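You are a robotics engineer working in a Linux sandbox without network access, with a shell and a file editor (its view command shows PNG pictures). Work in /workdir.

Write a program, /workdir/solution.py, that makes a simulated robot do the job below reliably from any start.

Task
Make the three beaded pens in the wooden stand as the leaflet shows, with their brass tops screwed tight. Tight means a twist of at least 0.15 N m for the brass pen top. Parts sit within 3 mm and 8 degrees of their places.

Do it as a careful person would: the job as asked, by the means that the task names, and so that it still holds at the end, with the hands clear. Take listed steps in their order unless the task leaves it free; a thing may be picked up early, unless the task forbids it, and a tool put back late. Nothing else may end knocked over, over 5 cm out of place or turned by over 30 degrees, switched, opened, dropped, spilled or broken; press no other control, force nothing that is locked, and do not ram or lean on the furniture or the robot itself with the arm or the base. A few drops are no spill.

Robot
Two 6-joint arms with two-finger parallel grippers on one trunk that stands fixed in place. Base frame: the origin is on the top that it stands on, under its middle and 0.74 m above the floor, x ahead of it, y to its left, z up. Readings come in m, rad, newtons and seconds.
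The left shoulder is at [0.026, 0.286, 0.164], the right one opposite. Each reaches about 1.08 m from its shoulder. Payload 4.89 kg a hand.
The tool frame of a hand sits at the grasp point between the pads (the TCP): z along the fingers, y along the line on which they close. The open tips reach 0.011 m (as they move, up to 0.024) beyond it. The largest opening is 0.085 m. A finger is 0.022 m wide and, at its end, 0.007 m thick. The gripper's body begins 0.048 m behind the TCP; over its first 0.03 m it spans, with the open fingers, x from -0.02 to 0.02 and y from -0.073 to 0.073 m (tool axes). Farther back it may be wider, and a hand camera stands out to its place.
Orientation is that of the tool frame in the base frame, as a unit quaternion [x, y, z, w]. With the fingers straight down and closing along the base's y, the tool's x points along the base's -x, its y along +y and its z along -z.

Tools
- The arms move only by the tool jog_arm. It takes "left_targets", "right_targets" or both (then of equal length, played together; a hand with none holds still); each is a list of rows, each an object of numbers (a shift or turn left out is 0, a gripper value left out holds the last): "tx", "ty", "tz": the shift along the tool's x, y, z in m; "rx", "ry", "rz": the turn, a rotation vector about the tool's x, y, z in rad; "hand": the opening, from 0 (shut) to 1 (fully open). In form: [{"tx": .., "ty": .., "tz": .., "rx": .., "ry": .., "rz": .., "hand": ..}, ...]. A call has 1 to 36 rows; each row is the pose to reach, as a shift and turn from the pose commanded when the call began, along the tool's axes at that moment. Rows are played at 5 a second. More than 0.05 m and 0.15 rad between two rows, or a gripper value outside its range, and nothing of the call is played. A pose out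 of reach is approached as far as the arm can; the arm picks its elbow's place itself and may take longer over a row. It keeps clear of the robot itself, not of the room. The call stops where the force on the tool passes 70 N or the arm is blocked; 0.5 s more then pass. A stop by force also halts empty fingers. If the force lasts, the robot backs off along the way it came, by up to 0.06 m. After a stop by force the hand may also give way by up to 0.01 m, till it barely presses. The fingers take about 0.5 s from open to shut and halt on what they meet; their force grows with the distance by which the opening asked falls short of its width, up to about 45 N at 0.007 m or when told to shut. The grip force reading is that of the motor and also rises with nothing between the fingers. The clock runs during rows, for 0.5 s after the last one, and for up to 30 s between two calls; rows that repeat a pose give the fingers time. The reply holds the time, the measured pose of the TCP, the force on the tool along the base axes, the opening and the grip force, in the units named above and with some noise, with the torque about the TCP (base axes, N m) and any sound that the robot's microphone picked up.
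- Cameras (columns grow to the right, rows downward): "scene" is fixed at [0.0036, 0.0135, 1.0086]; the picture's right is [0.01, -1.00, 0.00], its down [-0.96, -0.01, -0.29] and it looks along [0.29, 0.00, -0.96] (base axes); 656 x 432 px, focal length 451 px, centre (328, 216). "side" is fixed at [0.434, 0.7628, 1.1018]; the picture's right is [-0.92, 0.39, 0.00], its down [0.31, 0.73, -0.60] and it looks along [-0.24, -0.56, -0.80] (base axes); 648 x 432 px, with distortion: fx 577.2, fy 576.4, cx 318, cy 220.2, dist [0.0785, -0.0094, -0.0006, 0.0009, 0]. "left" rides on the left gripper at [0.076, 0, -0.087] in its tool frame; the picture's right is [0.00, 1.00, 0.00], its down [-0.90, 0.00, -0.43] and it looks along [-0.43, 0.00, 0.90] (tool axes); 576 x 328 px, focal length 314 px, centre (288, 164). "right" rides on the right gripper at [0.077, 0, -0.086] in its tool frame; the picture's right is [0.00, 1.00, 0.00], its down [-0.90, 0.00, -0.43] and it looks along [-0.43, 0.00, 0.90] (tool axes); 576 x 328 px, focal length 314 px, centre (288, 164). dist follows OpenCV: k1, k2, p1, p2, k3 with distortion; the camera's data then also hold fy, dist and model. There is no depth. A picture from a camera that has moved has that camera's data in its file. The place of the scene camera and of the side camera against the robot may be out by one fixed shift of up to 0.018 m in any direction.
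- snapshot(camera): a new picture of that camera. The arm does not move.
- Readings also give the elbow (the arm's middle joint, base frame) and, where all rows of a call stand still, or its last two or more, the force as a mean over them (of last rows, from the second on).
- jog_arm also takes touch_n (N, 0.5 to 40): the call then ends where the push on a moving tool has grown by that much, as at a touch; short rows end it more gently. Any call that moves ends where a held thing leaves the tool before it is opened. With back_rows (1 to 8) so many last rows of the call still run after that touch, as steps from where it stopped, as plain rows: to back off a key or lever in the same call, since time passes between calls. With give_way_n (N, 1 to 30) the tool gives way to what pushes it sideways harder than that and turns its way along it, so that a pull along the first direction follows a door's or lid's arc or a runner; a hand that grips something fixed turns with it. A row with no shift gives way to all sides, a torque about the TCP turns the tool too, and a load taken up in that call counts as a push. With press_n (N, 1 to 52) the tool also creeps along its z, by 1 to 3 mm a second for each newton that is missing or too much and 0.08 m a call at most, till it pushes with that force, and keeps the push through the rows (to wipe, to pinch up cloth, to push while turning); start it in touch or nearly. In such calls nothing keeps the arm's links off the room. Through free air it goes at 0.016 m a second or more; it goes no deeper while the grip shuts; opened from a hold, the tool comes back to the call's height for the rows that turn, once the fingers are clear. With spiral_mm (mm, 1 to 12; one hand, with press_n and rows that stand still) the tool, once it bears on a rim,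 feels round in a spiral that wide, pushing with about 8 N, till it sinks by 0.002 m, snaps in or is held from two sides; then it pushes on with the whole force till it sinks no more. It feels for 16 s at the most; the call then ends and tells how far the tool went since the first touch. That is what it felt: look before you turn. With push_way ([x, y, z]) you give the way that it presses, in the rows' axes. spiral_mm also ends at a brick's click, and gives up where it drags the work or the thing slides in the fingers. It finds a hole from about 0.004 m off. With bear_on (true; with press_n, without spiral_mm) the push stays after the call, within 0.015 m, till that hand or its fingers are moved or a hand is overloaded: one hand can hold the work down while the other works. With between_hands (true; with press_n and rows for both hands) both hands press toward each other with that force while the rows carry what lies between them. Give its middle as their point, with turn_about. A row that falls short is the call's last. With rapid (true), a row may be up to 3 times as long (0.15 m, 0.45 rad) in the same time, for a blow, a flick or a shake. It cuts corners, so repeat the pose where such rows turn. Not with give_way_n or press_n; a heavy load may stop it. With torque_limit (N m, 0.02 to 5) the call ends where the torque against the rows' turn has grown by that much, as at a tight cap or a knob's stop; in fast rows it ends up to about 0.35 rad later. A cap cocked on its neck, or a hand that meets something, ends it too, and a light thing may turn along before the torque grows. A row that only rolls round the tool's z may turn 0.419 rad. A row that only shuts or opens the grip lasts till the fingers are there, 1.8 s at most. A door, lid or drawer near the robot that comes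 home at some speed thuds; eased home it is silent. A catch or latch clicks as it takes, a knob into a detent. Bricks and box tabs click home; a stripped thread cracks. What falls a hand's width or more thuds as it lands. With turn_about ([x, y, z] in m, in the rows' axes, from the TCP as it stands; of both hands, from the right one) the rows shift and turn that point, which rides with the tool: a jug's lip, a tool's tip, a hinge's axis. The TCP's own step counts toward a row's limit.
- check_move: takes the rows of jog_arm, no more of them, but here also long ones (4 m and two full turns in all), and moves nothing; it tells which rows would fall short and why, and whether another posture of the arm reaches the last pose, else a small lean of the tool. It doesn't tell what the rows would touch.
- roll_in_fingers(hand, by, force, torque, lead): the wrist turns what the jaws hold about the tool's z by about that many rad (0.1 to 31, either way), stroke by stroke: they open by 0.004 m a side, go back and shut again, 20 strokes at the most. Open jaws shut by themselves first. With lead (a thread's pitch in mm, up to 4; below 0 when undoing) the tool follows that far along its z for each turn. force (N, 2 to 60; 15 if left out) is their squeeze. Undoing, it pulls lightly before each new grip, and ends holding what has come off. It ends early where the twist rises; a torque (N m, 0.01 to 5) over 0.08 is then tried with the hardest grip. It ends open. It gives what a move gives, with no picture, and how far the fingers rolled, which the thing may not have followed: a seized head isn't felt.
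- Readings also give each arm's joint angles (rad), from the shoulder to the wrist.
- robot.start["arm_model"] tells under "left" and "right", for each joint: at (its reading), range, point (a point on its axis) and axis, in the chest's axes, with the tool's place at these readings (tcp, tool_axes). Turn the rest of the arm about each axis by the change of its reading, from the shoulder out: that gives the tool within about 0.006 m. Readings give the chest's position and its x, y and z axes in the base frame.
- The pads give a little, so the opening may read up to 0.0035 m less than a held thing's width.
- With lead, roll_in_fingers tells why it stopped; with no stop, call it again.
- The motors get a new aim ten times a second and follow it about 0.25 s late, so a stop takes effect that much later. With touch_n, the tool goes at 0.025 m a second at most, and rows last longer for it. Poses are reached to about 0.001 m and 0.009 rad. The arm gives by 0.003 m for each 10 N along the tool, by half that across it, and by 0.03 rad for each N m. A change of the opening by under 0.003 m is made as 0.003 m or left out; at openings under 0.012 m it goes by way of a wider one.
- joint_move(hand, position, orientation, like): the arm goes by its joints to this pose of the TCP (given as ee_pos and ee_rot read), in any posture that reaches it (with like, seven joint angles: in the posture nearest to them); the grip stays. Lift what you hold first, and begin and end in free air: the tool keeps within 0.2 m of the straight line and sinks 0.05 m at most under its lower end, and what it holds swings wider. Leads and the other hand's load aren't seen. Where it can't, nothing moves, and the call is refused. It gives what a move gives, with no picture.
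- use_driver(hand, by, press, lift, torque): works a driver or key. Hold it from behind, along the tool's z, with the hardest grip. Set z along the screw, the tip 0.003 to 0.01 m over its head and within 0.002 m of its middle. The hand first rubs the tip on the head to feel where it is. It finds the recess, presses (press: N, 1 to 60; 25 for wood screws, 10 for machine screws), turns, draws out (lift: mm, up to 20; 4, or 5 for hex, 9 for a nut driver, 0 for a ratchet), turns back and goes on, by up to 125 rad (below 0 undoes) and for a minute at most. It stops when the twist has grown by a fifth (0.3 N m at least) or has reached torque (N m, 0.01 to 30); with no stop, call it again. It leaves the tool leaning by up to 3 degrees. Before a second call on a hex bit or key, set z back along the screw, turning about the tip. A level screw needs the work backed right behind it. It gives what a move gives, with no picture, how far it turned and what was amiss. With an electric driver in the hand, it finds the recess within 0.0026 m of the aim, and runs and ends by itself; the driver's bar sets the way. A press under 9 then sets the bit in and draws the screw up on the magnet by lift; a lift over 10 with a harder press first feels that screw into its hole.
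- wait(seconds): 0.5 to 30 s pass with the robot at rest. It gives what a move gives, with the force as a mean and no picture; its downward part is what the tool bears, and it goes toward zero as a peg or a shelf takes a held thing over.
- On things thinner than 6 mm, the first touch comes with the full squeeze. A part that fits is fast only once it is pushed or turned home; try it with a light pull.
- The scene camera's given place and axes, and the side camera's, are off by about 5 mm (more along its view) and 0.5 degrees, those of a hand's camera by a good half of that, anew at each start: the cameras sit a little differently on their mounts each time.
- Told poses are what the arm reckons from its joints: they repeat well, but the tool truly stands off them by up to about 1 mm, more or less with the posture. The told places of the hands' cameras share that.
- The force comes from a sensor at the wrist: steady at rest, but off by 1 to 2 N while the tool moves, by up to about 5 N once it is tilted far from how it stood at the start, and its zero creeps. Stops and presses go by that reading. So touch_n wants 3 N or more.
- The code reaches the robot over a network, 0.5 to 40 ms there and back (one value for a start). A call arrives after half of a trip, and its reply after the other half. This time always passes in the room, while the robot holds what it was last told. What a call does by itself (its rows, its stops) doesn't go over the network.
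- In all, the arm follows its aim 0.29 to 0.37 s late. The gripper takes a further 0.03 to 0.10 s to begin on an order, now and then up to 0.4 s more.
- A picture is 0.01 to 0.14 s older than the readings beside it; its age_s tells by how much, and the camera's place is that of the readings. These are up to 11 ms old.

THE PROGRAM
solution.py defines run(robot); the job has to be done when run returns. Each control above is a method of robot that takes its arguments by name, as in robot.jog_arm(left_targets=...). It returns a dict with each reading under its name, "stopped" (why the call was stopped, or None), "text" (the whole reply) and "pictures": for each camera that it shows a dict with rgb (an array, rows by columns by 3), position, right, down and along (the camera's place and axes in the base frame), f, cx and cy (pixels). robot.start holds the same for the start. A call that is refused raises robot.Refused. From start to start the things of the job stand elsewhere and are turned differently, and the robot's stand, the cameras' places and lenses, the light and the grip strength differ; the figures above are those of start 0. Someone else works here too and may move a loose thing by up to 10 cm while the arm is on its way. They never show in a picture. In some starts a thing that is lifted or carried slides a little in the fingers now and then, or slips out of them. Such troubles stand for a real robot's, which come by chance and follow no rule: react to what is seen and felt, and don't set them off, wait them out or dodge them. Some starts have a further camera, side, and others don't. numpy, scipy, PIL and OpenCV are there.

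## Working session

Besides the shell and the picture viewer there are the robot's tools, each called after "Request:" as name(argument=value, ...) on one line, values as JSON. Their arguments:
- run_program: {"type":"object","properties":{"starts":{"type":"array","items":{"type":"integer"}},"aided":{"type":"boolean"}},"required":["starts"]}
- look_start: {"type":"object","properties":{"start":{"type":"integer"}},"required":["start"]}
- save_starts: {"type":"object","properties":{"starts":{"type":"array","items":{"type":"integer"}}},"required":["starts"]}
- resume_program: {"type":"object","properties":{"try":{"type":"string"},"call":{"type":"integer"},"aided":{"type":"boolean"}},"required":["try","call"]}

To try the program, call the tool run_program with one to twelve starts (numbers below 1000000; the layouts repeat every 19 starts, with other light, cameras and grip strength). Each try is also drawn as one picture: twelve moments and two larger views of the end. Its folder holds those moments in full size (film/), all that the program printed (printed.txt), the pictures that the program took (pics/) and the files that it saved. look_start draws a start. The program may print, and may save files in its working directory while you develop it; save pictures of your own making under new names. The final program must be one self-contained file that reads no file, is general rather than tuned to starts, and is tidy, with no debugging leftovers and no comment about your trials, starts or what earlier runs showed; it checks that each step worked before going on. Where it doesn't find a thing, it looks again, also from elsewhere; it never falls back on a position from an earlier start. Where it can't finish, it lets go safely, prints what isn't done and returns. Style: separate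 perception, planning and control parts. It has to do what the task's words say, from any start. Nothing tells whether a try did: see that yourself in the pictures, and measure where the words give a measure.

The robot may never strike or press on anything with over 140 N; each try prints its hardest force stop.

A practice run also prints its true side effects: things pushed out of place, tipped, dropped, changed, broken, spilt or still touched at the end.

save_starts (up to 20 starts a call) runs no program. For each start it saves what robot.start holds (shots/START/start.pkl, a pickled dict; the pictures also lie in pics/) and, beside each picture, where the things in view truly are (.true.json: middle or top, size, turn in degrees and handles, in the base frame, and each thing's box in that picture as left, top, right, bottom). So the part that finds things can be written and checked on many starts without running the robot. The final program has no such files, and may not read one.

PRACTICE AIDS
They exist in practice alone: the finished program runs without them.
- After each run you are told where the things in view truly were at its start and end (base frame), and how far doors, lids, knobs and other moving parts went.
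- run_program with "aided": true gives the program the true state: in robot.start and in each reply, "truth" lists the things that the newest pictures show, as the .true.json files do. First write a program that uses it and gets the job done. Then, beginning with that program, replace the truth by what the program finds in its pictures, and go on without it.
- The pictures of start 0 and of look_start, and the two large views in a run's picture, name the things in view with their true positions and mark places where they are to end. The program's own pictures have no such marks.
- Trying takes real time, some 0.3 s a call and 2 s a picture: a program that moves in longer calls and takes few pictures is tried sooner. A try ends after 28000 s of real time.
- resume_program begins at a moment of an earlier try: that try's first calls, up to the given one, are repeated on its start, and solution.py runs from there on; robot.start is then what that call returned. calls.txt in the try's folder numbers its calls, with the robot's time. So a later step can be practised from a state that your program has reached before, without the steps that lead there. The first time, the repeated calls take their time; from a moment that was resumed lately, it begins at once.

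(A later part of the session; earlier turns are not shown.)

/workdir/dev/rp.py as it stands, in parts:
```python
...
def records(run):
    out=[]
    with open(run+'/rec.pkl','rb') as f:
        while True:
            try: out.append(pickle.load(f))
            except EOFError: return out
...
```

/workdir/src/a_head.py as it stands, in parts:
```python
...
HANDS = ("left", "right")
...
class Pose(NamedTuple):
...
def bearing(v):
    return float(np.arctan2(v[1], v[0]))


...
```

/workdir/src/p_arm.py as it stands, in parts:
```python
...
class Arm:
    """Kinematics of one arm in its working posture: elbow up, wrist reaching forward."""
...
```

```bash
cd /workdir && cat src/t_job.py; cat dev/lib.py
```

```text
# =============================================================================
# Control: the steps of the job
# =============================================================================

SHUT = 0.0


class Fitter:
    """Fetches pens, beads and tops, and puts them in their places."""

    def __init__(self, crew):
        self.crew, self.rig, self.scene = crew, crew.rig, crew.scene

    def approach(self, thing):
        """Bring a hand over a thing, ready to take it; returns the hand and its grasp."""
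        ways = reaches(self.rig.arms, self.scene, thing, self.rig.poses())
        for _ in range(24):
            if not ways:
                break
            hand, park, grasp = way = ways[0]
            self.crew.park(other(hand), park)
            if self.crew.try_going(hand, [grasp.pose.moved(grasp.back)], LOOK_OPENING, [thing], -1.04 * grasp.back):
                return hand, grasp
            ways = [reach for reach in ways if not reach.resembles(way)]
        raise Trouble(f"no hand can take the {thing.kind.name}")

    def take(self, thing):
        """Pick up a thing that has been inspected; returns the hand that holds it."""
        hand, grasp = self.approach(thing)
        shift = shift_of(self.crew.look(hand), thing)
        if shift is None:
            raise Trouble(f"the {thing.kind.name} is no longer where it was")
        thing.pose = thing.pose.moved(shift)
        start, far = grasp.pose.moved(shift + 0.85 * grasp.back), 0.85 * length(grasp.back)
        self.rig.play(hand, [start, start], grasp.opening)
        if self.rig.feel_along(hand, start, -unit(grasp.back), [(far - 0.018, 0.005), (far, 0.003)]) < far - 0.002:
            raise Trouble(f"the fingers met something on their way to the {thing.kind.name}")
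        self.rig.grip(hand, SHUT)
        if not self.rig.feels(hand, thing.kind):
            raise Trouble(f"the fingers missed the {thing.kind.name}")
        self.rig.held[hand] = as_gripped(thing, self.rig.pose(hand))
        self.scene.forget(lambda loose: loose is thing)
        self.rig.slide(hand, grasp.pose.moved(shift + grasp.back), 0.012)
        return hand

    def set_down(self, hand):
        """Put the bead or top that a hand holds on the open table, as nearly upright as can be."""
        held = self.rig.held[hand]
        opening = held.kind.shape.width + 0.012

        def plan(room):
            spots = free_spots(self.scene, self.rig.pose(hand).p * [1, 0.7, 0])
            return next(filter(None, (set_down_poses(room, held, spot) for spot in spots[:120:4])), None)

        goals = [pose.moved(0.03 * UP) for pose in self.crew.make_room(hand, plan, opening)]
        above = self.crew.go(hand, goals, onward=-0.032 * UP)
        self.rig.feel_along(hand, above, -UP, [(0.024, 0.005), (0.032, 0.001)], 4.0)
        place = self.rig.pose(hand).to_base(held.pose.p) * [1, 1, 0] + held.kind.shape.half * UP
        self.rig.let_go(hand, opening)
        self.rig.slide(hand, above.moved(0.015 * UP), 0.01)
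        self.scene.loose.insert(0, Thing(held.kind, Pose(place, np.eye(3))))

    def fetch(self, kind):
        """Get a part into a hand, upright; returns that hand."""
        for _ in range(4):
            thing = self.crew.find(kind)
            hand = self.take(thing)
            if thing.upright:
                return hand
            self.set_down(hand)
        raise Trouble(f"the {kind.name} could not be set upright")

    def aim(self, hand, index, mouth, seat):
        """Bring a held part over a socket or rod, looking at both from two sides.

        mouth and seat are the heights of the part's middle where it begins to go in and where it
        ends. Returns the two views and the yaw at which the hand can go down.
        """
        held, hover = self.rig.held[hand], mouth + 0.022

        def plan(room):
            return placing_yaws(room, held, self.scene.above(index, seat), hover - seat, self.rig.pose(hand))

        yaws = self.crew.make_room(hand, plan, held.kind.shape.width + 0.008, [index])
        goals = [aligned(held, self.scene.above(index, hover), UP, yaw) for yaw in yaws]
        views = [self.crew.look_at(hand, self.scene.above(index, mouth - held.kind.shape.half), goals[:1])]
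        goal = self.crew.go(hand, goals, onward=(seat - hover - 0.003) * UP)
        views.append(self.crew.look(hand))
        fit = study_held(views, held)
        if fit.support < 0.3:
            raise Trouble(f"the {held.kind.name} does not sit in the fingers as it should")
        held.pose = fit.pose
        for view in views:
            view.hide(view.hand.carry(held.pose).to_base(1.05 * held.kind.shape.points))
        self.scene.confirm_stand(views)
        return views, yaws[[pose is goal for pose in goals].index(True)]

    def lower(self, hand, mouth, axis, yaw, depth, enough):
        """Lower a held part along axis from where its middle is at mouth, by depth at most; returns by how much.

        Where it meets something before it has gone in by enough, it is lifted and tried a little aside.
        """
        held, run_up = self.rig.held[hand], 0.004
        stretches = [(run_up + min(0.004, depth), 0.0012), (run_up + depth - 0.004, 0.005),
                     (run_up + depth + 0.0015, 0.0012)]
        for aside in ((0, 0), (1, 0), (-1, 0), (0, 1), (0, -1), (2, 0), (-2, 0)):
            self.rig.slide(hand, aligned(held, mouth + 0.011 * axis, axis, yaw))
            R = self.rig.pose(hand).R
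            start = Pose(mouth + run_up * axis + R @ (np.array([*aside, 0]) * 0.0012 - held.pose.p), R)
            self.rig.slide(hand, start)
            went = self.rig.feel_along(hand, start, -axis, stretches, 4.0) - run_up
            if went > enough:
                return went
            self.rig.slide(hand, start)
        raise Trouble(f"the {held.kind.name} would not go in")

    def withdraw(self, hand, index, axis, rise):
        """Let go of a part that has been fitted, and lift the hand off it."""
        self.scene.stacks[index].append(self.rig.held[hand].kind)
        self.rig.let_go(hand, self.rig.opening(hand) + 0.009)
        self.rig.slide(hand, self.rig.pose(hand).moved(rise * axis), 0.015)

    def fit_pen(self, hand, index):
        mouth = SOCKETS[index, 2] - PEN_POINT
        _, yaw = self.aim(hand, index, mouth, SEATED_PEN_HEIGHT)
        depth = mouth - SEATED_PEN_HEIGHT
        self.lower(hand, self.scene.above(index, mouth), UP, yaw, depth, depth - 0.012)
        self.withdraw(hand, index, UP, 0.085)

    def fit_on_rod(self, hand, index):
        shape, stack = self.rig.held[hand].kind.shape, self.scene.stacks[index]
        depth = TOP_RESTS_BY if shape is TOP else PEN_END - stack_height(stack[1:])
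        views, yaw = self.aim(hand, index, ROD_END_HEIGHT + shape.half, ROD_END_HEIGHT + shape.half - depth)
        rod = study_rod(views, self.scene.socket(index), stack)
        if rod is None:
            raise Trouble(f"the {stack[0].name} is not in the stand as it should be")
        axis = rod.R[:, 2]
        went = self.lower(hand, rod.to_base((PEN_END + shape.half) * UP), axis, yaw, depth, min(depth / 2, 0.008))
        self.withdraw(hand, index, axis, went + 0.04)

    def add(self, index):
        """Put the next part of a pen in its place, and see that it is there."""
        stack = self.scene.stacks[index]
        kind, count = RECIPE[index][len(stack)], len(stack)
        hand = next((hand for hand in HANDS if self.rig.held[hand]), None)
        if hand and self.rig.held[hand].kind != kind:
            self.set_down(hand)
            hand = None
        hand = hand or self.fetch(kind)
        (self.fit_pen if kind.shape is BARREL else self.fit_on_rod)(hand, index)
        if not last_in_place([self.crew.look(hand)], self.scene.socket(index), stack):
            self.crew.recount(index)
        if len(stack) <= count:
            raise Trouble(f"the {kind.name} did not stay in its place")
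        self.scene.forget(lambda thing: thing.kind not in self.scene.wanted())


class Tightener:
    """Screws the tops home with one hand while the other keeps the pen from spinning."""
    SNUG_TWIST, LEAST_TWIST, TIGHT_TWIST = 0.08, 0.17, 0.21

    def __init__(self, crew):
        self.crew, self.rig, self.scene = crew, crew.rig, crew.scene

    def hold_barrel(self, index):
        """Grip a pen below its beads; returns the teamwork chosen."""
        kind = RECIPE[index][0]
        for teamwork in teamworks(self.rig.arms, self.scene, index)[:8]:
            hand, hold = teamwork.holder, teamwork.hold
            back = -HOLD_RUN_UP * hold.R[:, 2]
            self.crew.park(other(hand))
            if self.crew.try_going(hand, [hold.moved(back)], HOLD_OPENING, onward=-back):
                break
        else:
            raise Trouble(f"the hands cannot both reach the {kind.name}")
        aside = barrel_aside(self.crew.look(hand), kind, self.scene.above(index, HOLD_HEIGHT))
        if aside is None:
            raise Trouble(f"the {kind.name} is no longer where it was")
        start, far = hold.moved(0.8 * back + aside), 0.8 * HOLD_RUN_UP
        self.rig.slide(hand, start)
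        if self.rig.feel_along(hand, start, hold.R[:, 2], [(far, 0.004)], 8.0) < far - 0.003:
            raise Trouble(f"the fingers met something on their way to the {kind.name}")
        self.rig.grip(hand, SHUT)
        if not self.rig.feels(hand, kind):
            raise Trouble(f"the fingers missed the {kind.name}")
        return teamwork

    def locate_top(self, index, hand):
        """The pose of the top on a pen, with z along the pen."""
        for views in self.crew.stack_views(index, hand):
            if top := study_top(views[-3:], self.scene.socket(index), RECIPE[index]):
                return top
        raise Trouble(f"the top of the {RECIPE[index][0].name} was not seen")

    def straddle(self, hand, top, yaws):
        """Bring the open fingers down on both sides of a top, at the first of the yaws that can be reached."""
        axis = top.R[:, 2]
        goals = [screw_pose(top.p + 0.04 * axis, axis, yaw) for yaw in yaws]
        start = self.crew.go(hand, goals, SCREW_OPENING, onward=-0.045 * axis).moved(-0.01 * axis)
        self.rig.slide(hand, start)
        if self.rig.feel_along(hand, start, -axis, [(0.03, 0.004)]) < 0.028:
            raise Trouble("the fingers met something on their way to a brass top")
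        return start.moved(-0.03 * axis)

    def grip_top(self, hand):
        self.rig.grip(hand, SHUT)
        if not self.rig.feels(hand, BRASS_TOP):
            raise Trouble("the fingers missed a brass top")

    def spin(self, hand, angle):
        """Turn a gripped top quickly, following its thread down; whether it turned lightly all the way."""
        sink = 0.0002 + THREAD_PITCH * angle / (2 * np.pi)
        rows = [{"tz": sink, "rz": float(mark)} for mark in np.linspace(0, angle, int(angle / 0.36) + 2)]
        return not self.rig.jog(hand, rows, torque_limit=self.SNUG_TWIST)

    def wring(self, hand, angle, idle):
        """Turn a gripped top in small steps till it is tight; returns the twist that it bore at rest.

        idle is the wrist's torque with the fingers open.
        """
        twists = [0.0]
        for _ in range(int(angle / 0.06)):
            self.rig.jog(hand, [{"rz": 0.06}] * 3)
            twists.append(float((idle - self.rig.torque(hand)) @ self.rig.pose(hand).R[:, 2]))
            if twists[-1] > self.TIGHT_TWIST and twists[-2] > self.LEAST_TWIST:
                break
        return max(map(np.mean, zip(twists, twists[1:])))

    def screw(self, hand, start, span):
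        """Turn the top between the fingers, in strokes of span from the tool pose start, till it is tight."""
        turned, snug = 0.0, False
        while turned < 2.5 * np.pi * (TOP_SEATS_BY - TOP_RESTS_BY) / THREAD_PITCH:
            idle, roll = self.rig.torque(hand), self.rig.roll(hand)
            self.grip_top(hand)
            twist = self.wring(hand, min(span, 0.8), idle) if snug else 0.0
            snug = twist > self.SNUG_TWIST if snug else not self.spin(hand, span)
            angle = abs(self.rig.roll(hand) - roll)
            self.rig.grip(hand, SCREW_OPENING)
            if twist > self.LEAST_TWIST:
                return
            turned += angle
            start = start.moved(THREAD_PITCH * angle / (2 * np.pi) * start.R[:, 2] * (not twist))
            self.rig.jog(hand, [{"rz": float(mark)} for mark in np.linspace(0, -angle, int(angle / 0.4) + 2)[1:]])
            self.rig.play(hand, [start] * 3)
        raise Trouble("a brass top does not get tight")

    def tighten(self, index):
        holder, _, (high, low) = self.hold_barrel(index)
        turner = other(holder)
        top = self.locate_top(index, turner)
        start = self.straddle(turner, top, np.arange(high, low + 0.9, -0.26))
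        span = (bearing(-start.R[:, 0]) - low) % (2 * np.pi)
        self.screw(turner, start, min(span, high - low))
        self.crew.back_off(turner)
        self.crew.go(turner, parks(self.rig.arms[turner].side))
        self.crew.back_off(holder)

    def straighten(self, index):
        """See that a finished pen stands straight in its socket, with its top screwed down."""
        for _ in range(4):
            hand = self.crew.looker_for(self.scene.above(index, ROD_END_HEIGHT))
            top = self.locate_top(index, hand)
            lean = top.p - self.scene.above(index, top.p[2])
            if length(lean) < 0.002:
                return
            held = Thing(BRASS_TOP, screw_pose(top.p, UP, 0.0).inverse().carry(Pose(top.p, np.eye(3))))
            room = self.crew.room(hand, SCREW_OPENING, [index])
            start = self.straddle(hand, top, placing_yaws(room, held, top.p, 0.04, self.rig.pose(hand)))
            self.grip_top(hand)
            self.rig.slide(hand, Pose(start.p - lean, leaning(UP, top.R[:, 2]) @ start.R), 0.002)
            self.crew.back_off(hand)
        raise Trouble(f"the {RECIPE[index][0].name} does not stay upright")


class Job:
    """The steps of the leaflet in their order, each tried again after a fresh look where it fails."""
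    TRIES = 6

    def __init__(self, robot):
        self.crew = Crew(robot)
        self.fitter, self.tightener = Fitter(self.crew), Tightener(self.crew)
        self.tight, self.straight = set(), set()

    def steps_left(self):
        """What is still to do, as (words, socket, action, the set that records it)."""
        pens = list(enumerate(parts[0].name for parts in RECIPE))
        return ([(f"place the {RECIPE[index][layer].name} of socket {index + 1}", index, self.fitter.add, set())
                 for layer in range(len(RECIPE[0])) for index, _ in pens
                 if len(self.crew.scene.stacks[index]) <= layer]
                + [(f"tighten the top of the {name}", index, self.tightener.tighten, self.tight)
                   for index, name in pens if index not in self.tight]
                + [(f"check that the {name} stands straight", index, self.tightener.straighten, self.straight)
                   for index, name in pens if index not in self.straight])

    def regroup(self, index, failures):
        """Back off, and look at the table and at the pen in work anew."""
        rig, scene = self.crew.rig, self.crew.scene
        for hand in sorted(HANDS, key=lambda hand: -rig.pose(hand).p[2]):
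            self.crew.back_off(hand)
        for hand in HANDS:
            if rig.held[hand] and rig.held[hand].kind.shape is not BARREL and failures % 2 == 0:
                self.fitter.set_down(hand)
        wanted = scene.wanted()
        self.crew.survey()
        if scene.stacks[index] or failures > 1:
            self.crew.recount(index)
        if len(scene.wanted()) > len(wanted):
            self.crew.survey()

    def work(self):
        failures = collections.Counter()
        self.crew.rise()
        while steps := self.steps_left():
            words, index, action, done = steps[0]
            try:
                if self.crew.scene.stand is None or not self.crew.scene.boards:
                    self.crew.survey()
                elif failures[words] and self.shaken:
                    self.regroup(index, failures[words])
                    self.shaken = False
                    continue
                action(index)
                done.add(index)
            except Trouble:
                failures[words] += 1
                self.shaken = True
                if failures[words] >= self.TRIES:
                    raise

    def finish(self):
        """Put down what is still held, and take the hands away."""
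        for hand in sorted(HANDS, key=lambda hand: -self.crew.rig.pose(hand).p[2]):
            self.crew.back_off(hand)
        for hand in HANDS:
            if self.crew.rig.held[hand]:
                self.fitter.set_down(hand)
        for hand in HANDS:
            self.crew.park(hand)


def run(robot):
    job = Job(robot)
    for part in (job.work, job.finish):
        try:
            part()
        except Trouble as trouble:
            print(f"Gave up: {trouble}.")
    for words, *_ in job.steps_left():
        print(f"Not done: {words}.")
import glob,sys,os
sys.path.insert(0,os.path.dirname(__file__))
exec(compile(''.join(open(f).read() for f in sorted(glob.glob('/workdir/src/*.py'))),'lib','exec'))
from data import data,records,pic
from mont import mont
def mkview(v,lens=None,balls=np.empty((0,4))): return View(Shot(v['pic'],Pose(v['p'],v['R']),v['opening'],balls),lens)
def draw(view,traces,pose,centre,half=35,z=5,gamma=0.7,label=''):
    c=np.round(view.project(centre)).astype(int); o=c-half
    im=np.pad(view.rgb.astype(np.uint8),((400,400),(400,400),(0,0)))[o[1]+400:o[1]+400+2*half,o[0]+400:o[0]+400+2*half]
    im=cv2.resize((255*(im/255.)**gamma).astype(np.uint8),None,fx=z,fy=z,interpolation=cv2.INTER_CUBIC)
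    for t in traces:
        if t.view is not view: continue
        for u in view.project(pose.to_base(t.points)): cv2.circle(im,tuple(((u-o+.5)*z).astype(int)),1,(0,255,0),-1)
    cv2.putText(im,label,(2,12),0,0.42,(255,255,0),1)
    return im
def kind_of(name):
    name=name.strip('+')
    if 'top' in name: return BRASS_TOP
    c,f,_=name.split()
    return pen('navy' if c=='blue' else c) if f=='beadable' else bead(c,f)
import pickle
def lenses(d):
    if 'L' not in d:
        key=repr(d['start']['left_ee_pos'])
        try: C=pickle.load(open('/workdir/tmp/lenses.pkl','rb'))
        except OSError: C={}
        if key not in C:
            C[key]={}
            for h in HANDS:
                vs=[v for v in d['views'] if v['hand']==h and v['kind']=='survey']
                l=calibrate([Shot(v['pic'],Pose(v['p'],v['R']),v['opening']) for v in vs])
                C[key][h]=(tuple(l.mount),l.cast)
            pickle.dump(C,open('/workdir/tmp/lenses.pkl','wb'))
        d['L']={h:Lens(Pose(*m),c) for h,(m,c) in C[key].items()}
    return d['L']
def views_of(d,kind=None,hand=None):
    out=[]
    for v in d['views']:
        if kind in (None,v['kind']) and hand in (None,v['hand']):
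            V=mkview(v,lenses(d)[v['hand']]); V.raw=v; out.append(V)
    return out
def edgepts(t,pose,reach=2):
    uv=t.view.project(pose.to_base(t.points)); o,c,s=find_edges(t,uv,reach)
    return (uv+o[:,None]*t.normals)[c>0.2]
def hulldist(V,pose,pts,E):
    h=cv2.convexHull(V.project(pose.to_base(pts)).astype(np.float32),returnPoints=False)[:,0]
    uv=V.project(pose.to_base(pts))[h]; s=np.roll(uv,-1,0)-uv; ok=np.linalg.norm(s,axis=1)>1e-6
    n=unit(s[ok])[:,::-1]*[1,-1]
    return (E@n.T-(uv[ok]*n).sum(1)).max(1)
def ortho(V,pose,xr,yr,res=0.00025,grid=0.01,gamma=.8):
    xs=np.arange(*xr,res); ys=np.arange(*yr,res)[::-1]
    P=pose.to_base(np.stack([*np.meshgrid(xs,ys),np.zeros((len(ys),len(xs)))],-1))
    im=(255*(cv2.remap(V.rgb.astype(np.uint8),V.project(P).astype(np.float32),None,cv2.INTER_CUBIC)/255.)**gamma).astype(np.uint8)
    if grid:
        for x in np.arange(np.ceil(xr[0]/grid)*grid,xr[1],grid):
            i=int(round((x-xr[0])/res)); im[::4,min(i,im.shape[1]-1)]=(0,0,255); cv2.putText(im,'%d'%round(x*1000),(i+1,10),0,0.35,(0,0,255))
        for y in np.arange(np.ceil(yr[0]/grid)*grid,yr[1],grid):
            i=len(ys)-1-int(round((y-yr[0])/res)); im[max(i,0),::4]=(0,0,255); cv2.putText(im,'%d'%round(y*1000),(1,i-1),0,0.35,(0,0,255))
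    return im
def survey_views(d):
    vs=[]; arms={h:Arm(h,d['start']) for h in HANDS}
    for v in d['views']:
        if v['kind']!='survey': continue
        r=v['reading']
        B=np.vstack([arms[h].link_balls(arms[h].joints([Pose(np.array(r[h+'_ee_pos']),Rotation.from_quat(r[h+'_ee_rot']).as_matrix())]))[0][0] for h in HANDS])
        V=mkview(v,lenses(d)[v['hand']],B); V.raw=v; vs.append(V)
    return vs
def run_views(run):
    """views of a recorded run by call number (lens calibrated like the program does)"""
    r=records(glob.glob('/workdir/runs/'+run+'*')[0]); last=r[0][2]; S={}
    for i,(n,kw,rep) in enumerate(r):
        if isinstance(rep,dict) and 'left_ee_pos' in rep: last=rep
        if n=='snapshot':
            c,p=pic(rep); S[i]=(c,Shot(p,Pose(np.array(last[c+'_ee_pos']),Rotation.from_quat(last[c+'_ee_rot']).as_matrix()),last[c+'_opening']),rep.get('truth'))
    f='/workdir/tmp/lens_%s.pkl'%run
    if not os.path.exists(f):
        L={h:calibrate([s for c,s,_ in S.values() if c==h][:3]) for h in HANDS}
        pickle.dump({h:(tuple(l.mount),l.cast) for h,l in L.items()},open(f,'wb'))
    L={h:Lens(Pose(*m),c) for h,(m,c) in pickle.load(open(f,'rb')).items()}
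    class Lazy(dict):
        def __missing__(s,i):
            V=View(S[i][1],L[S[i][0]]); V.truth=S[i][2]; V.name=S[i][0]; s[i]=V; return V
    out=Lazy(); out.numbers=list(S); return out
def sheet(V,nums,cols=3):
    ims=[]
    for i in nums:
        im=V[i].rgb.astype(np.uint8).copy(); cv2.putText(im,'%d %s'%(i,V[i].name),(4,16),0,0.55,(255,0,0),2); ims.append(im)
    while len(ims)%cols: ims.append(ims[0]*0)
    cv2.imwrite('/workdir/tmp/a.png',np.vstack([np.hstack(ims[i:i+cols]) for i in range(0,len(ims),cols)])[...,::-1])
```

```bash
cd /workdir && ls runs | tail -12; for d in runs/023*; do echo $d; ls $d; done | head -50; cat dev/rp.py dev/data.py | head -70
```

```text
016_start18
016_start9
017_start0
018_start0
019_start0
020_start0
021_start0
022_start0
023_start13
023_start16
023_start2
023_start4
runs/023_start13
calls.txt
film
film.png
log.txt
pics
printed.txt
rec.pkl
solution.py
runs/023_start16
calls.txt
film
film.png
log.txt
pics
printed.txt
rec.pkl
solution.py
runs/023_start2
calls.txt
film
film.png
log.txt
pics
printed.txt
rec.pkl
solution.py
runs/023_start4
calls.txt
film
film.png
log.txt
pics
printed.txt
rec.pkl
solution.py
import pickle,cv2,numpy as np
def records(run):
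    out=[]
    with open(run+'/rec.pkl','rb') as f:
        while True:
            try: out.append(pickle.load(f))
            except EOFError: return out
def pic(rep):
    c,p=next(iter(rep['pictures'].items()))
    return c,{**p,'rgb':cv2.imdecode(p['rgb'],1)}
def shots(run):
    out=[]
    for i,(n,kw,rep) in enumerate(records(run)):
        if n=='snapshot':
            c,p=pic(rep); out.append((i,c,p,rep))
    return out
"""cache of the perception data: per start, list of views + truth"""
import sys,glob,pickle,os,re
sys.path.insert(0,os.path.dirname(__file__))
from rp import *
from scipy.spatial.transform import Rotation
def build():
    D={}
    for run in sorted(glob.glob('runs/01[456]_start*')):
        k=int(run.split('start')[1]); r=records(run)
        close={int(m[1]):m[2] for m in re.finditer(r'CLOSE (\d+) (.*)',open(run+'/log.txt').read())}
        T={}
        for x in r[0][2]['truth']:
            n=x['name']
            while n in T: n+='+'
            T[n]=x
        views=[]; last=r[0][2]
        for i,(n,kw,rep) in enumerate(r):
            if n=='jog_arm': last=rep
            if n=='snapshot':
                c,p=pic(rep)
                kind='close' if i in close else ('leaflet' if len(views)==3 else 'survey')
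                views.append(dict(hand=c,pic=p,kind=kind,name=close.get(i),p=np.array(last[c+'_ee_pos']),R=Rotation.from_quat(last[c+'_ee_rot']).as_matrix(),opening=last[c+'_opening'],reading={k:v for k,v in last.items() if k not in('truth','pictures','text')}))
        D[k]=dict(T=T,views=views,start={k:v for k,v in r[0][2].items()})
    pickle.dump(D,open('tmp/data.pkl','wb'))
def data(): return pickle.load(open('/workdir/tmp/data.pkl','rb'))
if __name__=='__main__': build()
```

```bash
cd /workdir && dev/L 023_start2 190 | tail -45; dev/S 023_start2 255 275
```

```text
  #310 t491 study_part yellow disc bead n2 [194.0 254.0 15.4] tilt 0.0 sup 0.00 hits 0 ERR[-1.0 1.0 -2.6] ttilt 0
  #310 t491 add TROUBLE the yellow disc bead was not found
  #347 t536 fit_stand [252.6 -50.3 0.0] tilt 0.0 sup 0.59 hits 417 d[-3.4 1.7 0.0]
  #347 t536 take_in 10 views; white disc bead [306.0 196.0], green faceted bead [140.0 10.0], brass top [360.0 -176.0], brass top [222.0 -328.0], brass top [238.0 -264.0], blue round bead [3
  #353 t549 fit_stand [252.3 -49.9 0.0] tilt 0.0 sup 0.59 hits 231 d[-0.2 0.4 0.0]
  #353 t549 study_last yellow disc bead n2 [274.5 -111.0 101.0] tilt 0.0 sup 0.00 hits 0 ERR[79.5 -364.0 83.0] ttilt 0
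  #353 t549 study_last navy pen n2 [274.5 -110.9 52.0] tilt 0.2 sup 0.62 hits 20 ERR[0.5 0.1 0.5] ttilt 0
  #353 t549 recount 2 -> 1
  #353 t549 regroup 
  #353 t549 reaches yellow disc bead 301 right cost 0.4
  #359 t564 study_part yellow disc bead n2 [194.0 252.0 15.4] tilt 0.0 sup 0.00 hits 0 ERR[-1.0 -1.0 -2.6] ttilt 0
  #359 t564 add TROUBLE the yellow disc bead was not found
  #396 t621 fit_stand [253.2 -50.3 0.0] tilt 0.0 sup 0.49 hits 305 d[-2.8 1.7 0.0]
  #396 t621 take_in 10 views; white disc bead [306.0 196.0], green faceted bead [142.0 10.0], brass top [360.0 -176.0], brass top [222.0 -330.0], brass top [238.0 -266.0], blue round bead [3
  #402 t636 fit_stand [252.2 -50.1 0.0] tilt 0.0 sup 0.53 hits 187 d[-0.9 0.2 0.0]
  #402 t636 study_last yellow disc bead n2 [274.7 -111.5 101.0] tilt 0.0 sup 0.00 hits 0 ERR[79.7 -364.5 83.0] ttilt 0
  #402 t636 study_last navy pen n2 [274.5 -111.4 52.0] tilt 0.3 sup 0.76 hits 24 ERR[0.6 -0.5 0.5] ttilt 0
  #402 t636 recount 2 -> 1
  #402 t636 regroup 
  #402 t636 reaches yellow disc bead 301 right cost 0.4
  #408 t648 study_part yellow disc bead n2 [193.9 252.5 15.4] tilt 89.7 sup 0.00 hits 0 ERR[-1.1 -0.5 -2.6] ttilt 0
  #408 t648 add TROUBLE the yellow disc bead was not found
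  #433 t679 fit_stand [252.5 -50.7 0.0] tilt 0.0 sup 0.67 hits 207 d[-3.5 1.3 0.0]
  #433 t679 take_in 6 views; white disc bead [306.0 196.0], green faceted bead [140.0 8.0], brass top [222.0 -330.0], brass top [360.0 -176.0], brass top [238.0 -266.0], blue round bead [304
  #439 t691 fit_stand [252.2 -50.4 0.0] tilt 0.0 sup 0.58 hits 187 d[-0.3 0.4 0.0]
  #439 t691 study_last yellow disc bead n2 [274.6 -111.1 101.0] tilt 0.0 sup 0.00 hits 0 ERR[79.6 -364.1 83.0] ttilt 0
  #439 t691 study_last navy pen n2 [274.7 -111.2 52.0] tilt 0.2 sup 0.72 hits 23 ERR[0.7 -0.2 0.5] ttilt 0
  #439 t691 recount 2 -> 1
  #439 t691 regroup 
  #439 t691 reaches yellow disc bead 293 right cost 0.3
  #445 t701 study_part yellow disc bead n2 [194.0 254.0 15.4] tilt 0.0 sup 0.00 hits 0 ERR[-1.0 1.0 -2.6] ttilt 0
  #445 t701 add TROUBLE the yellow disc bead was not found
  #482 t746 fit_stand [252.5 -50.3 0.0] tilt 0.0 sup 0.60 hits 420 d[-3.5 1.7 0.0]
  #482 t746 take_in 10 views; white disc bead [306.0 196.0], white disc bead [588.0 134.0], green faceted bead [140.0 10.0], brass top [360.0 -176.0], brass top [222.0 -328.0], brass top [23
  #488 t761 fit_stand [252.5 -49.5 0.0] tilt 0.0 sup 0.61 hits 241 d[0.0 0.9 0.0]
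  #488 t761 study_last yellow disc bead n2 [274.8 -110.5 101.0] tilt 0.0 sup 0.00 hits 0 ERR[79.8 -363.5 83.0] ttilt 0
  #488 t761 study_last navy pen n2 [274.8 -110.6 52.0] tilt 0.2 sup 0.60 hits 19 ERR[0.8 0.4 0.5] ttilt 0
  #488 t761 recount 2 -> 1
  #488 t761 regroup 
  #488 t761 reaches yellow disc bead 301 right cost 0.7
  #494 t776 study_part yellow disc bead n2 [194.8 253.0 15.5] tilt 0.1 sup 0.37 hits 3 ERR[-0.2 -0.0 -2.5] ttilt 0
  #497 t779 study_part yellow disc bead n3 [194.8 253.0 15.5] tilt 0.1 sup 0.37 hits 3 ERR[-0.2 -0.0 -2.5] ttilt 0
  #500 t782 study_part yellow disc bead n4 [194.8 253.0 15.5] tilt 0.1 sup 0.37 hits 3 ERR[-0.2 -0.0 -2.5] ttilt 0
  #500 t782 add TROUBLE the yellow disc bead was not found
END calls 503 t 789
[255, 258, 264, 270, 273]
```

View /workdir/tmp/a.png

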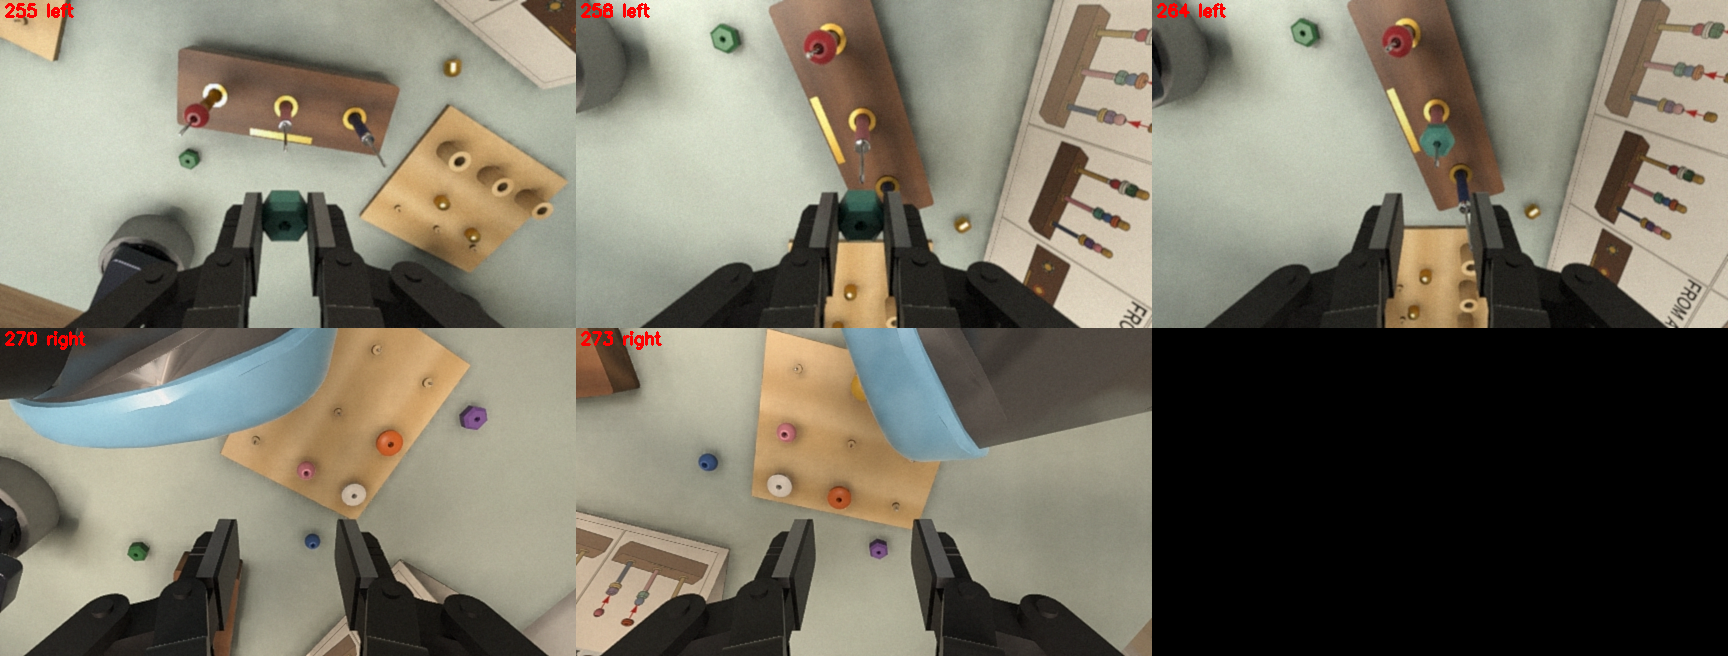

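```bash
cd /workdir && dev/L 023_start4 170 | grep -n -m3 -B8 -A6 TROUBLE | cut -c1-190 | head -40; echo; dev/L 023_start16 170 | grep -n -m1 -B8 -A6 TROUBLE | cut -c1-190 | head -30
```

```text
61-  #155 t258 study_last teal faceted bead n1 [191.0 16.2 103.1] tilt 0.0 sup 0.90 hits 31 ERR[-0.0 0.2 0.1] ttilt 0
62-  #155 t258 add DONE teal faceted bead cpu 44
63-  #155 t258 reaches yellow disc bead 235 right cost 0.6
64-  #162 t270 study_part yellow disc bead n2 [194.7 280.1 17.8] tilt 3.1 sup 0.93 hits 75 ERR[-0.3 0.1 -0.2] ttilt 0
65-  #162 t270 reaches yellow disc bead 241 right cost 0.3
66-  #167 t279 shift_of [0.3 -0.0 0.0] ERR[0.0 0.0 0.0] ttilt 0
67-  #169 t283 feel_along right went 33.0 of 34.0 z 36.6 off [0.2 0.1] F [0.3, -0.2, 0.7] 
68-  #171 t286 take right opening 22.7
69:  #171 t286 add TROUBLE the right arm has no clear way
70:  #172 t290 survey TROUBLE the right arm has no clear way
71:  #173 t294 set_down TROUBLE the right arm has no clear way
72-  #175 t297 agrees NO
73-  #176 t297 agrees NO
74-  #176 t297 survey TROUBLE the right arm has no clear way
75-  #177 t297 agrees NO
76-  #178 t297 agrees NO
77-  #178 t297 set_down TROUBLE the right arm has no clear way

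36-  #102 t164 study_last navy pen n1 [256.5 -53.2 52.0] tilt 0.1 sup 0.83 hits 13 ERR[0.5 -0.2 0.5] ttilt 0
37-  #102 t164 add DONE navy pen cpu 22
38-  #102 t164 reaches red round bead 262 right cost 0.5
39-  #111 t179 study_part red round bead n2 [199.9 280.0 21.6] tilt 4.2 sup 0.87 hits 54 ERR[-0.1 0.0 0.6] ttilt 0
40-  #111 t179 reaches red round bead 277 right cost 0.4
41-  #116 t189 shift_of [-0.4 -0.1 0.0] ERR[-0.5 -0.1 0.3] ttilt 0
42-  #118 t193 feel_along right went 34.6 of 34.0 z 38.5 off [0.5 -0.1] F [0.2, 0.5, 0.5] 
43-  #120 t196 take right opening 17.8
44:  #120 t196 add TROUBLE the right arm has no clear way
45-  #121 t199 survey TROUBLE the right arm has no clear way
46-  #122 t203 set_down TROUBLE the right arm has no clear way
47-  #123 t206 survey TROUBLE the right arm has no clear way
48-  #123 t206 set_down TROUBLE the right arm has no clear way
49-  #123 t206 survey TROUBLE the right arm has no clear way
50-  #123 t206 set_down TROUBLE the right arm has no clear way
```

```bash
cd /workdir && dev/C 023_start4 163 178 | cut -c1-520; python3 - <<'E'
import sys; sys.path.insert(0,'dev')
from lib import *
for run,i in (('023_start4',171),('023_start16',120)):
    r=records(glob.glob('runs/'+run)[0]); 
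    rep=r[i][2]
    arms={h:Arm(h,r[0][2]) for h in HANDS}
    for h in HANDS:
        P=Pose(np.array(rep[h+'_ee_pos']),Rotation.from_quat(rep[h+'_ee_rot']).as_matrix())
        print(run,h,P.p,np.degrees(bearing(-P.R[:,0])),P.R[:,2].round(2),rep[h+'_joint angles'],arms[h].base)
E
```

```text
#163 check_move {'left_targets': "16 rows last {'tx': 0.0391, 'ty': -0.1604, 'tz': -0.0999, 'rx': 0.002, 'ry': 0.002, 'rz': -0.004}"}
    every row is in reach
#164 jog_arm {'left_targets': "8 rows last {'tx': 0.0391, 'ty': -0.1604, 'tz': -0.0999}"}
   t 277.2 [0.4199, 0.1796, 0.5194] F [0.5, 1.7, -0.2] T [-0.24, 0.09, 0.0] o 0.0403
#165 check_move {'right_targets': "11 rows last {'tx': 0.0002, 'ty': -0.0005, 'tz': 0.1817, 'rx': -0.0009, 'ry': -0.0018, 'rz': 0.4329}"}
    every row is in reach
#166 jog_arm {'right_targets': "7 rows last {'tx': 0.0003, 'ty': -0.0005, 'tz': 0.1401, 'rx': -0.0009, 'ry': -0.0018, 'rz': 0.4329}"}
   t 279.2 [0.1944, 0.2802, 0.0755] F [0.3, 0.1, 0.3] T [-0.01, 0.03, 0.02] o 0.04
#167 snapshot {'camera': 'right'}
#168 jog_arm {'right_targets': "2 rows last {'tx': 0.0005, 'ty': -0.0004, 'tz': 0.0059}"}
   t 280.4 [0.1953, 0.2804, 0.0687] F [0.3, 0.1, 0.2] T [0.0, 0.03, 0.02] o 0.032
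#169 jog_arm {'right_targets': "12 rows last {'tx': 0.0002, 'ty': 0.0004, 'tz': 0.0331}", 'touch_n': 5.0}
   t 283.4 [0.1951, 0.2798, 0.0366] F [0.3, -0.2, 0.7] T [0.03, 0.03, 0.03] o 0.032
#170 jog_arm {'right_targets': '1 rows last {}'}
   t 284.5 [0.195, 0.2798, 0.0367] F [0.3, -0.6, 0.8] T [0.09, 0.04, 0.02] o 0.0227
#171 jog_arm {'right_targets': "7 rows last {'tx': -0.0002, 'ty': -0.0001, 'tz': -0.0389}"}
   t 286.5 [0.1951, 0.2795, 0.075] F [0.4, -0.3, -0.9] T [0.05, 0.03, -0.01] o 0.0227
#172 jog_arm {'right_targets': "9 rows last {'tx': -0.0001, 'ty': 0.0001, 'tz': -0.06}"}
   t 290.3 [0.1949, 0.2799, 0.1352] F [0.4, 0.2, -0.5] T [-0.01, 0.03, -0.01] o 0.0227
#173 jog_arm {'right_targets': "9 rows last {'tx': -0.0001, 'ty': 0.0001, 'tz': -0.06}"}
   t 293.6 [0.1943, 0.2796, 0.1952] F [0.1, -0.1, -0.7] T [0.04, 0.0, -0.01] o 0.0227
#174 jog_arm {'right_targets': "8 rows last {'tx': -0.0001, 'ty': 0.0001, 'tz': -0.06}"}
   t 296.7 [0.1945, 0.2797, 0.2555] F [0.4, -0.2, -0.5] T [0.04, 0.05, 0.0] o 0.0227
#175 check_move {'left_targets': "27 rows last {'tx': 0.0812, 'ty': 0.2396, 'tz': 0.1597, 'rx': 0.002, 'ry': 0.002, 'rz': -0.004}"}
    left hand would fall short: row 24, 25, 26, 27 (row 24: the arm would meet the other arm; short by 0.009 m and 0.0 rad; no clear posture reaches the last pose from here; it does with the tool turned by [0.0, 0.262, 0.0] rad about the base axes)
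#176 check_move {'left_targets': "31 rows last {'tx': 0.0812, 'ty': 0.2396, 'tz': 0.1597, 'rx': 0.002, 'ry': 0.002, 'rz': -0.004}"}
    left hand would fall short: row 24, 25, 26, 27, 28, 29, 30, 31 (row 24: the arm would meet the other arm; short by 0.011 m and 0.0 rad; no clear posture reaches the last pose from here; it does with the tool turned by [0.0, 0.262, 0.0] rad about the base axes)
#177 check_move {'left_targets': "27 rows last {'tx': 0.0812, 'ty': 0.2396, 'tz': 0.1597, 'rx': 0.002, 'ry': 0.002, 'rz': -0.004}"}
    left hand would fall short: row 24, 25, 26, 27 (row 24: the arm would meet the other arm; short by 0.009 m and 0.0 rad; no clear posture reaches the last pose from here; it does with the tool turned by [0.0, 0.262, 0.0] rad about the base axes)
#178 check_move {'left_targets': "31 rows last {'tx': 0.0812, 'ty': 0.2396, 'tz': 0.1597, 'rx': 0.002, 'ry': 0.002, 'rz': -0.004}"}
    left hand would fall short: row 24, 25, 26, 27, 28, 29, 30, 31 (row 24: the arm would meet the other arm; short by 0.011 m and 0.0 rad; no clear posture reaches the last pose from here; it does with the tool turned by [0.0, 0.262, 0.0] rad about the base axes)
023_start4 left [0.4199 0.1798 0.5194] -0.22929740265859172 [ 0.  0. -1.] [0.276, -0.094, 0.0, 1.204, 1.112, 1.573, 0.271] [0.06   0.42   0.1641]
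023_start4 right [0.1951 0.2795 0.075 ] 125.33180150157868 [-0.  0. -1.] [1.19, 0.644, 0.0, 1.424, 2.068, 1.567, -0.998] [ 0.06   -0.42    0.1641]
023_start16 left [0.42   0.18   0.5204] 0.00022918380560252378 [-0.  0. -1.] [0.274, -0.091, 0.0, 1.197, 1.103, 1.571, 0.272] [0.0601 0.4199 0.1638]
023_start16 right [0.2018 0.282  0.0792] -148.7633925650747 [-0.06 -0.04 -1.  ] [1.169, 0.67, 0.0, 1.349, 1.957, 1.529, -2.519] [ 0.0601 -0.4201  0.1638]
```

View /workdir/runs/023_start4/film.png

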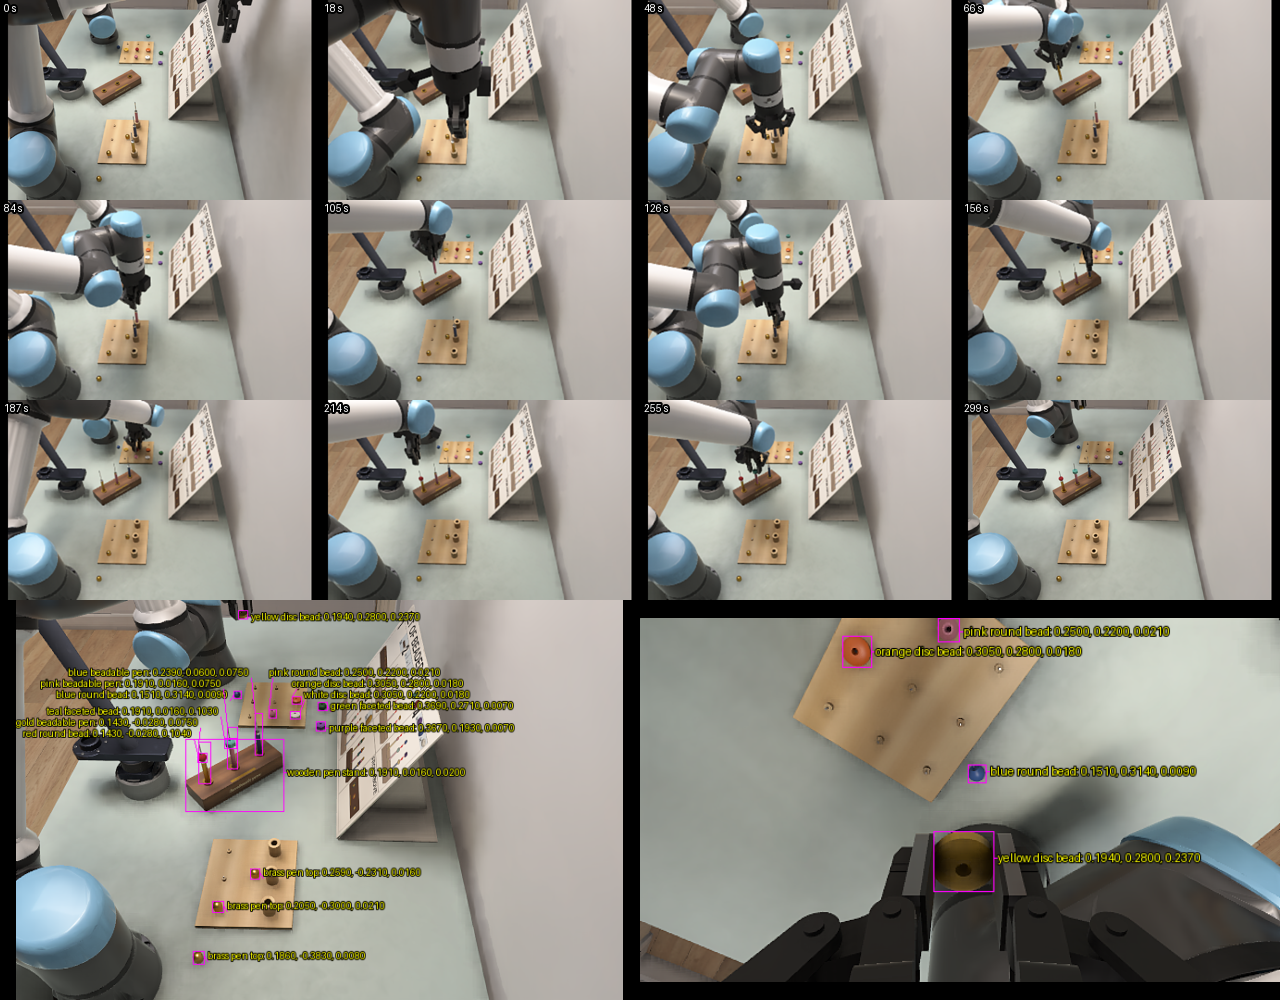

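```bash
cd /workdir && dev/L 023_start13 170 | sed -n 1,48p | cut -c1-175
```

```text
  #25 t30 fit_stand [373.3 -6.4 0.0] tilt 0.0 sup 0.78 hits 224 d[1.3 1.6 0.0]
  #25 t30 take_in 6 views; gold pen [388.0 -296.0], red round bead [350.0 282.0], white disc bead [406.0 222.0], green faceted bead [196.0 206.0], brass top [298.0 -206.0
  #25 t30 reaches gold pen 123 right cost 0.0
  #31 t51 study_pen gold pen [389.8 -299.9 52.0] tilt 0.1 sup 0.90 hits 29 ERR[-0.2 0.1 0.5] ttilt 0
  #31 t51 reaches gold pen 123 right cost 0.0
  #34 t54 shift_of [-0.1 -0.0 -0.0] ERR[-0.3 0.1 0.5] ttilt 0
  #36 t60 feel_along right went 72.0 of 72.2 z 101.2 off [0.2 0.3] F [0.2, 0.2, 0.2] 
  #38 t64 take right opening 9.9
  #44 t71 study_held was [-0.2 -0.0 49.2] now [-0.2 -0.0 49.2] tilt 180.0 sup 0.99 hits 32 ERR[-0.6 -0.1 0.5] ttilt 0
  #44 t71 fit_stand [373.6 -5.1 0.0] tilt 0.0 sup 0.45 hits 161 d[0.3 1.3 0.0]
  #47 t78 feel_along right went 36.9 of 38.5 z 101.3 off [-0.3 0.2] F [0.2, -0.5, 3.1] 
  #50 t82 study_last gold pen n1 [387.0 58.5 52.0] tilt 0.0 sup 0.84 hits 13 ERR[-1.0 0.4 0.5] ttilt 0
  #50 t82 add DONE gold pen cpu 17
  #50 t82 reaches pink pen 123 right cost 0.1
  #57 t93 study_pen pink pen [389.6 -179.7 52.0] tilt 0.1 sup 0.86 hits 28 ERR[-0.4 0.3 0.5] ttilt 0
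  #57 t93 reaches pink pen 123 right cost 0.0
  #60 t97 shift_of None
  #60 t97 take TROUBLE the pink pen is no longer where it was
  #97 t141 fit_stand [373.7 -5.9 0.0] tilt 0.0 sup 0.62 hits 642 d[1.7 2.1 0.0]
  #97 t141 take_in 10 views; red round bead [350.0 280.0], white disc bead [406.0 220.0], green faceted bead [196.0 204.0], brass top [298.0 -206.0], brass top [356.0 146
  #97 t141 regroup 
  #97 t141 reaches pink pen 123 right cost 0.0
  #103 t159 study_pen pink pen [389.5 -180.3 52.0] tilt 0.1 sup 0.75 hits 24 ERR[-0.4 -0.3 0.5] ttilt 0
  #103 t159 reaches pink pen 123 right cost 0.0
  #106 t162 shift_of None
  #106 t162 take TROUBLE the pink pen is no longer where it was
  #143 t218 fit_stand [373.8 -6.0 0.0] tilt 0.0 sup 0.58 hits 423 d[1.8 2.0 0.0]
  #143 t218 take_in 10 views; red round bead [350.0 280.0], white disc bead [406.0 218.0], green faceted bead [196.0 204.0], brass top [348.0 -244.0], brass top [356.0 14
  #149 t237 fit_stand [374.1 -5.7 0.0] tilt 0.0 sup 0.62 hits 268 d[0.3 0.3 0.0]
  #149 t237 study_last teal faceted bead n2 [374.1 -5.7 103.0] tilt 0.0 sup 0.00 hits 0 ERR[95.1 -92.7 96.0] ttilt 0
  #149 t237 study_last pink pen n2 [374.1 -5.7 52.0] tilt 0.0 sup 0.00 hits 0 ERR[-15.9 174.3 0.5] ttilt 0
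  #152 t242 fit_stand [374.1 -5.7 0.0] tilt 0.0 sup 0.56 hits 373 d[-0.0 0.1 0.0]
  #152 t242 study_last teal faceted bead n3 [374.1 -5.7 103.0] tilt 0.0 sup 0.00 hits 0 ERR[95.1 -92.7 96.0] ttilt 0
  #152 t242 study_last pink pen n3 [374.1 -5.7 52.0] tilt 0.0 sup 0.00 hits 0 ERR[-15.9 174.3 0.5] ttilt 0
  #155 t245 fit_stand [373.8 -5.6 0.0] tilt 0.0 sup 0.58 hits 506 d[-0.2 0.0 0.0]
  #155 t245 study_last teal faceted bead n4 [373.8 -5.6 103.0] tilt 0.0 sup 0.00 hits 0 ERR[94.8 -92.6 96.0] ttilt 0
  #155 t245 study_last pink pen n4 [373.8 -5.6 52.0] tilt 0.0 sup 0.00 hits 0 ERR[-16.2 174.4 0.5] ttilt 0
  #155 t245 recount 1 -> 0
  #155 t245 regroup 
  #155 t245 reaches pink pen 123 right cost 0.0
  #161 t254 study_pen pink pen [389.5 -180.2 52.0] tilt 0.5 sup 0.69 hits 22 ERR[-0.4 -0.1 0.5] ttilt 0
  #161 t254 reaches pink pen 123 right cost 0.0
  #164 t256 shift_of [-0.1 -0.0 -0.0] ERR[-0.5 -0.1 0.5] ttilt 0
  #166 t262 feel_along right went 71.5 of 72.3 z 101.7 off [-0.8 -0.6] F [0.0, 0.3, 0.7] 
  #168 t266 take right opening 9.9
  #174 t273 study_held was [1.0 0.0 49.7] now [1.0 0.1 49.7] tilt 179.8 sup 0.96 hits 31 ERR[-0.4 -0.7 0.1] ttilt 0
  #174 t273 fit_stand [374.4 -5.7 0.0] tilt 0.0 sup 0.56 hits 240 d[0.5 -0.1 0.0]
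  #177 t281 feel_along right went 37.2 of 38.5 z 101.5 off [-0.2 0.6] F [-0.4, -0.5, 3.9] 
```

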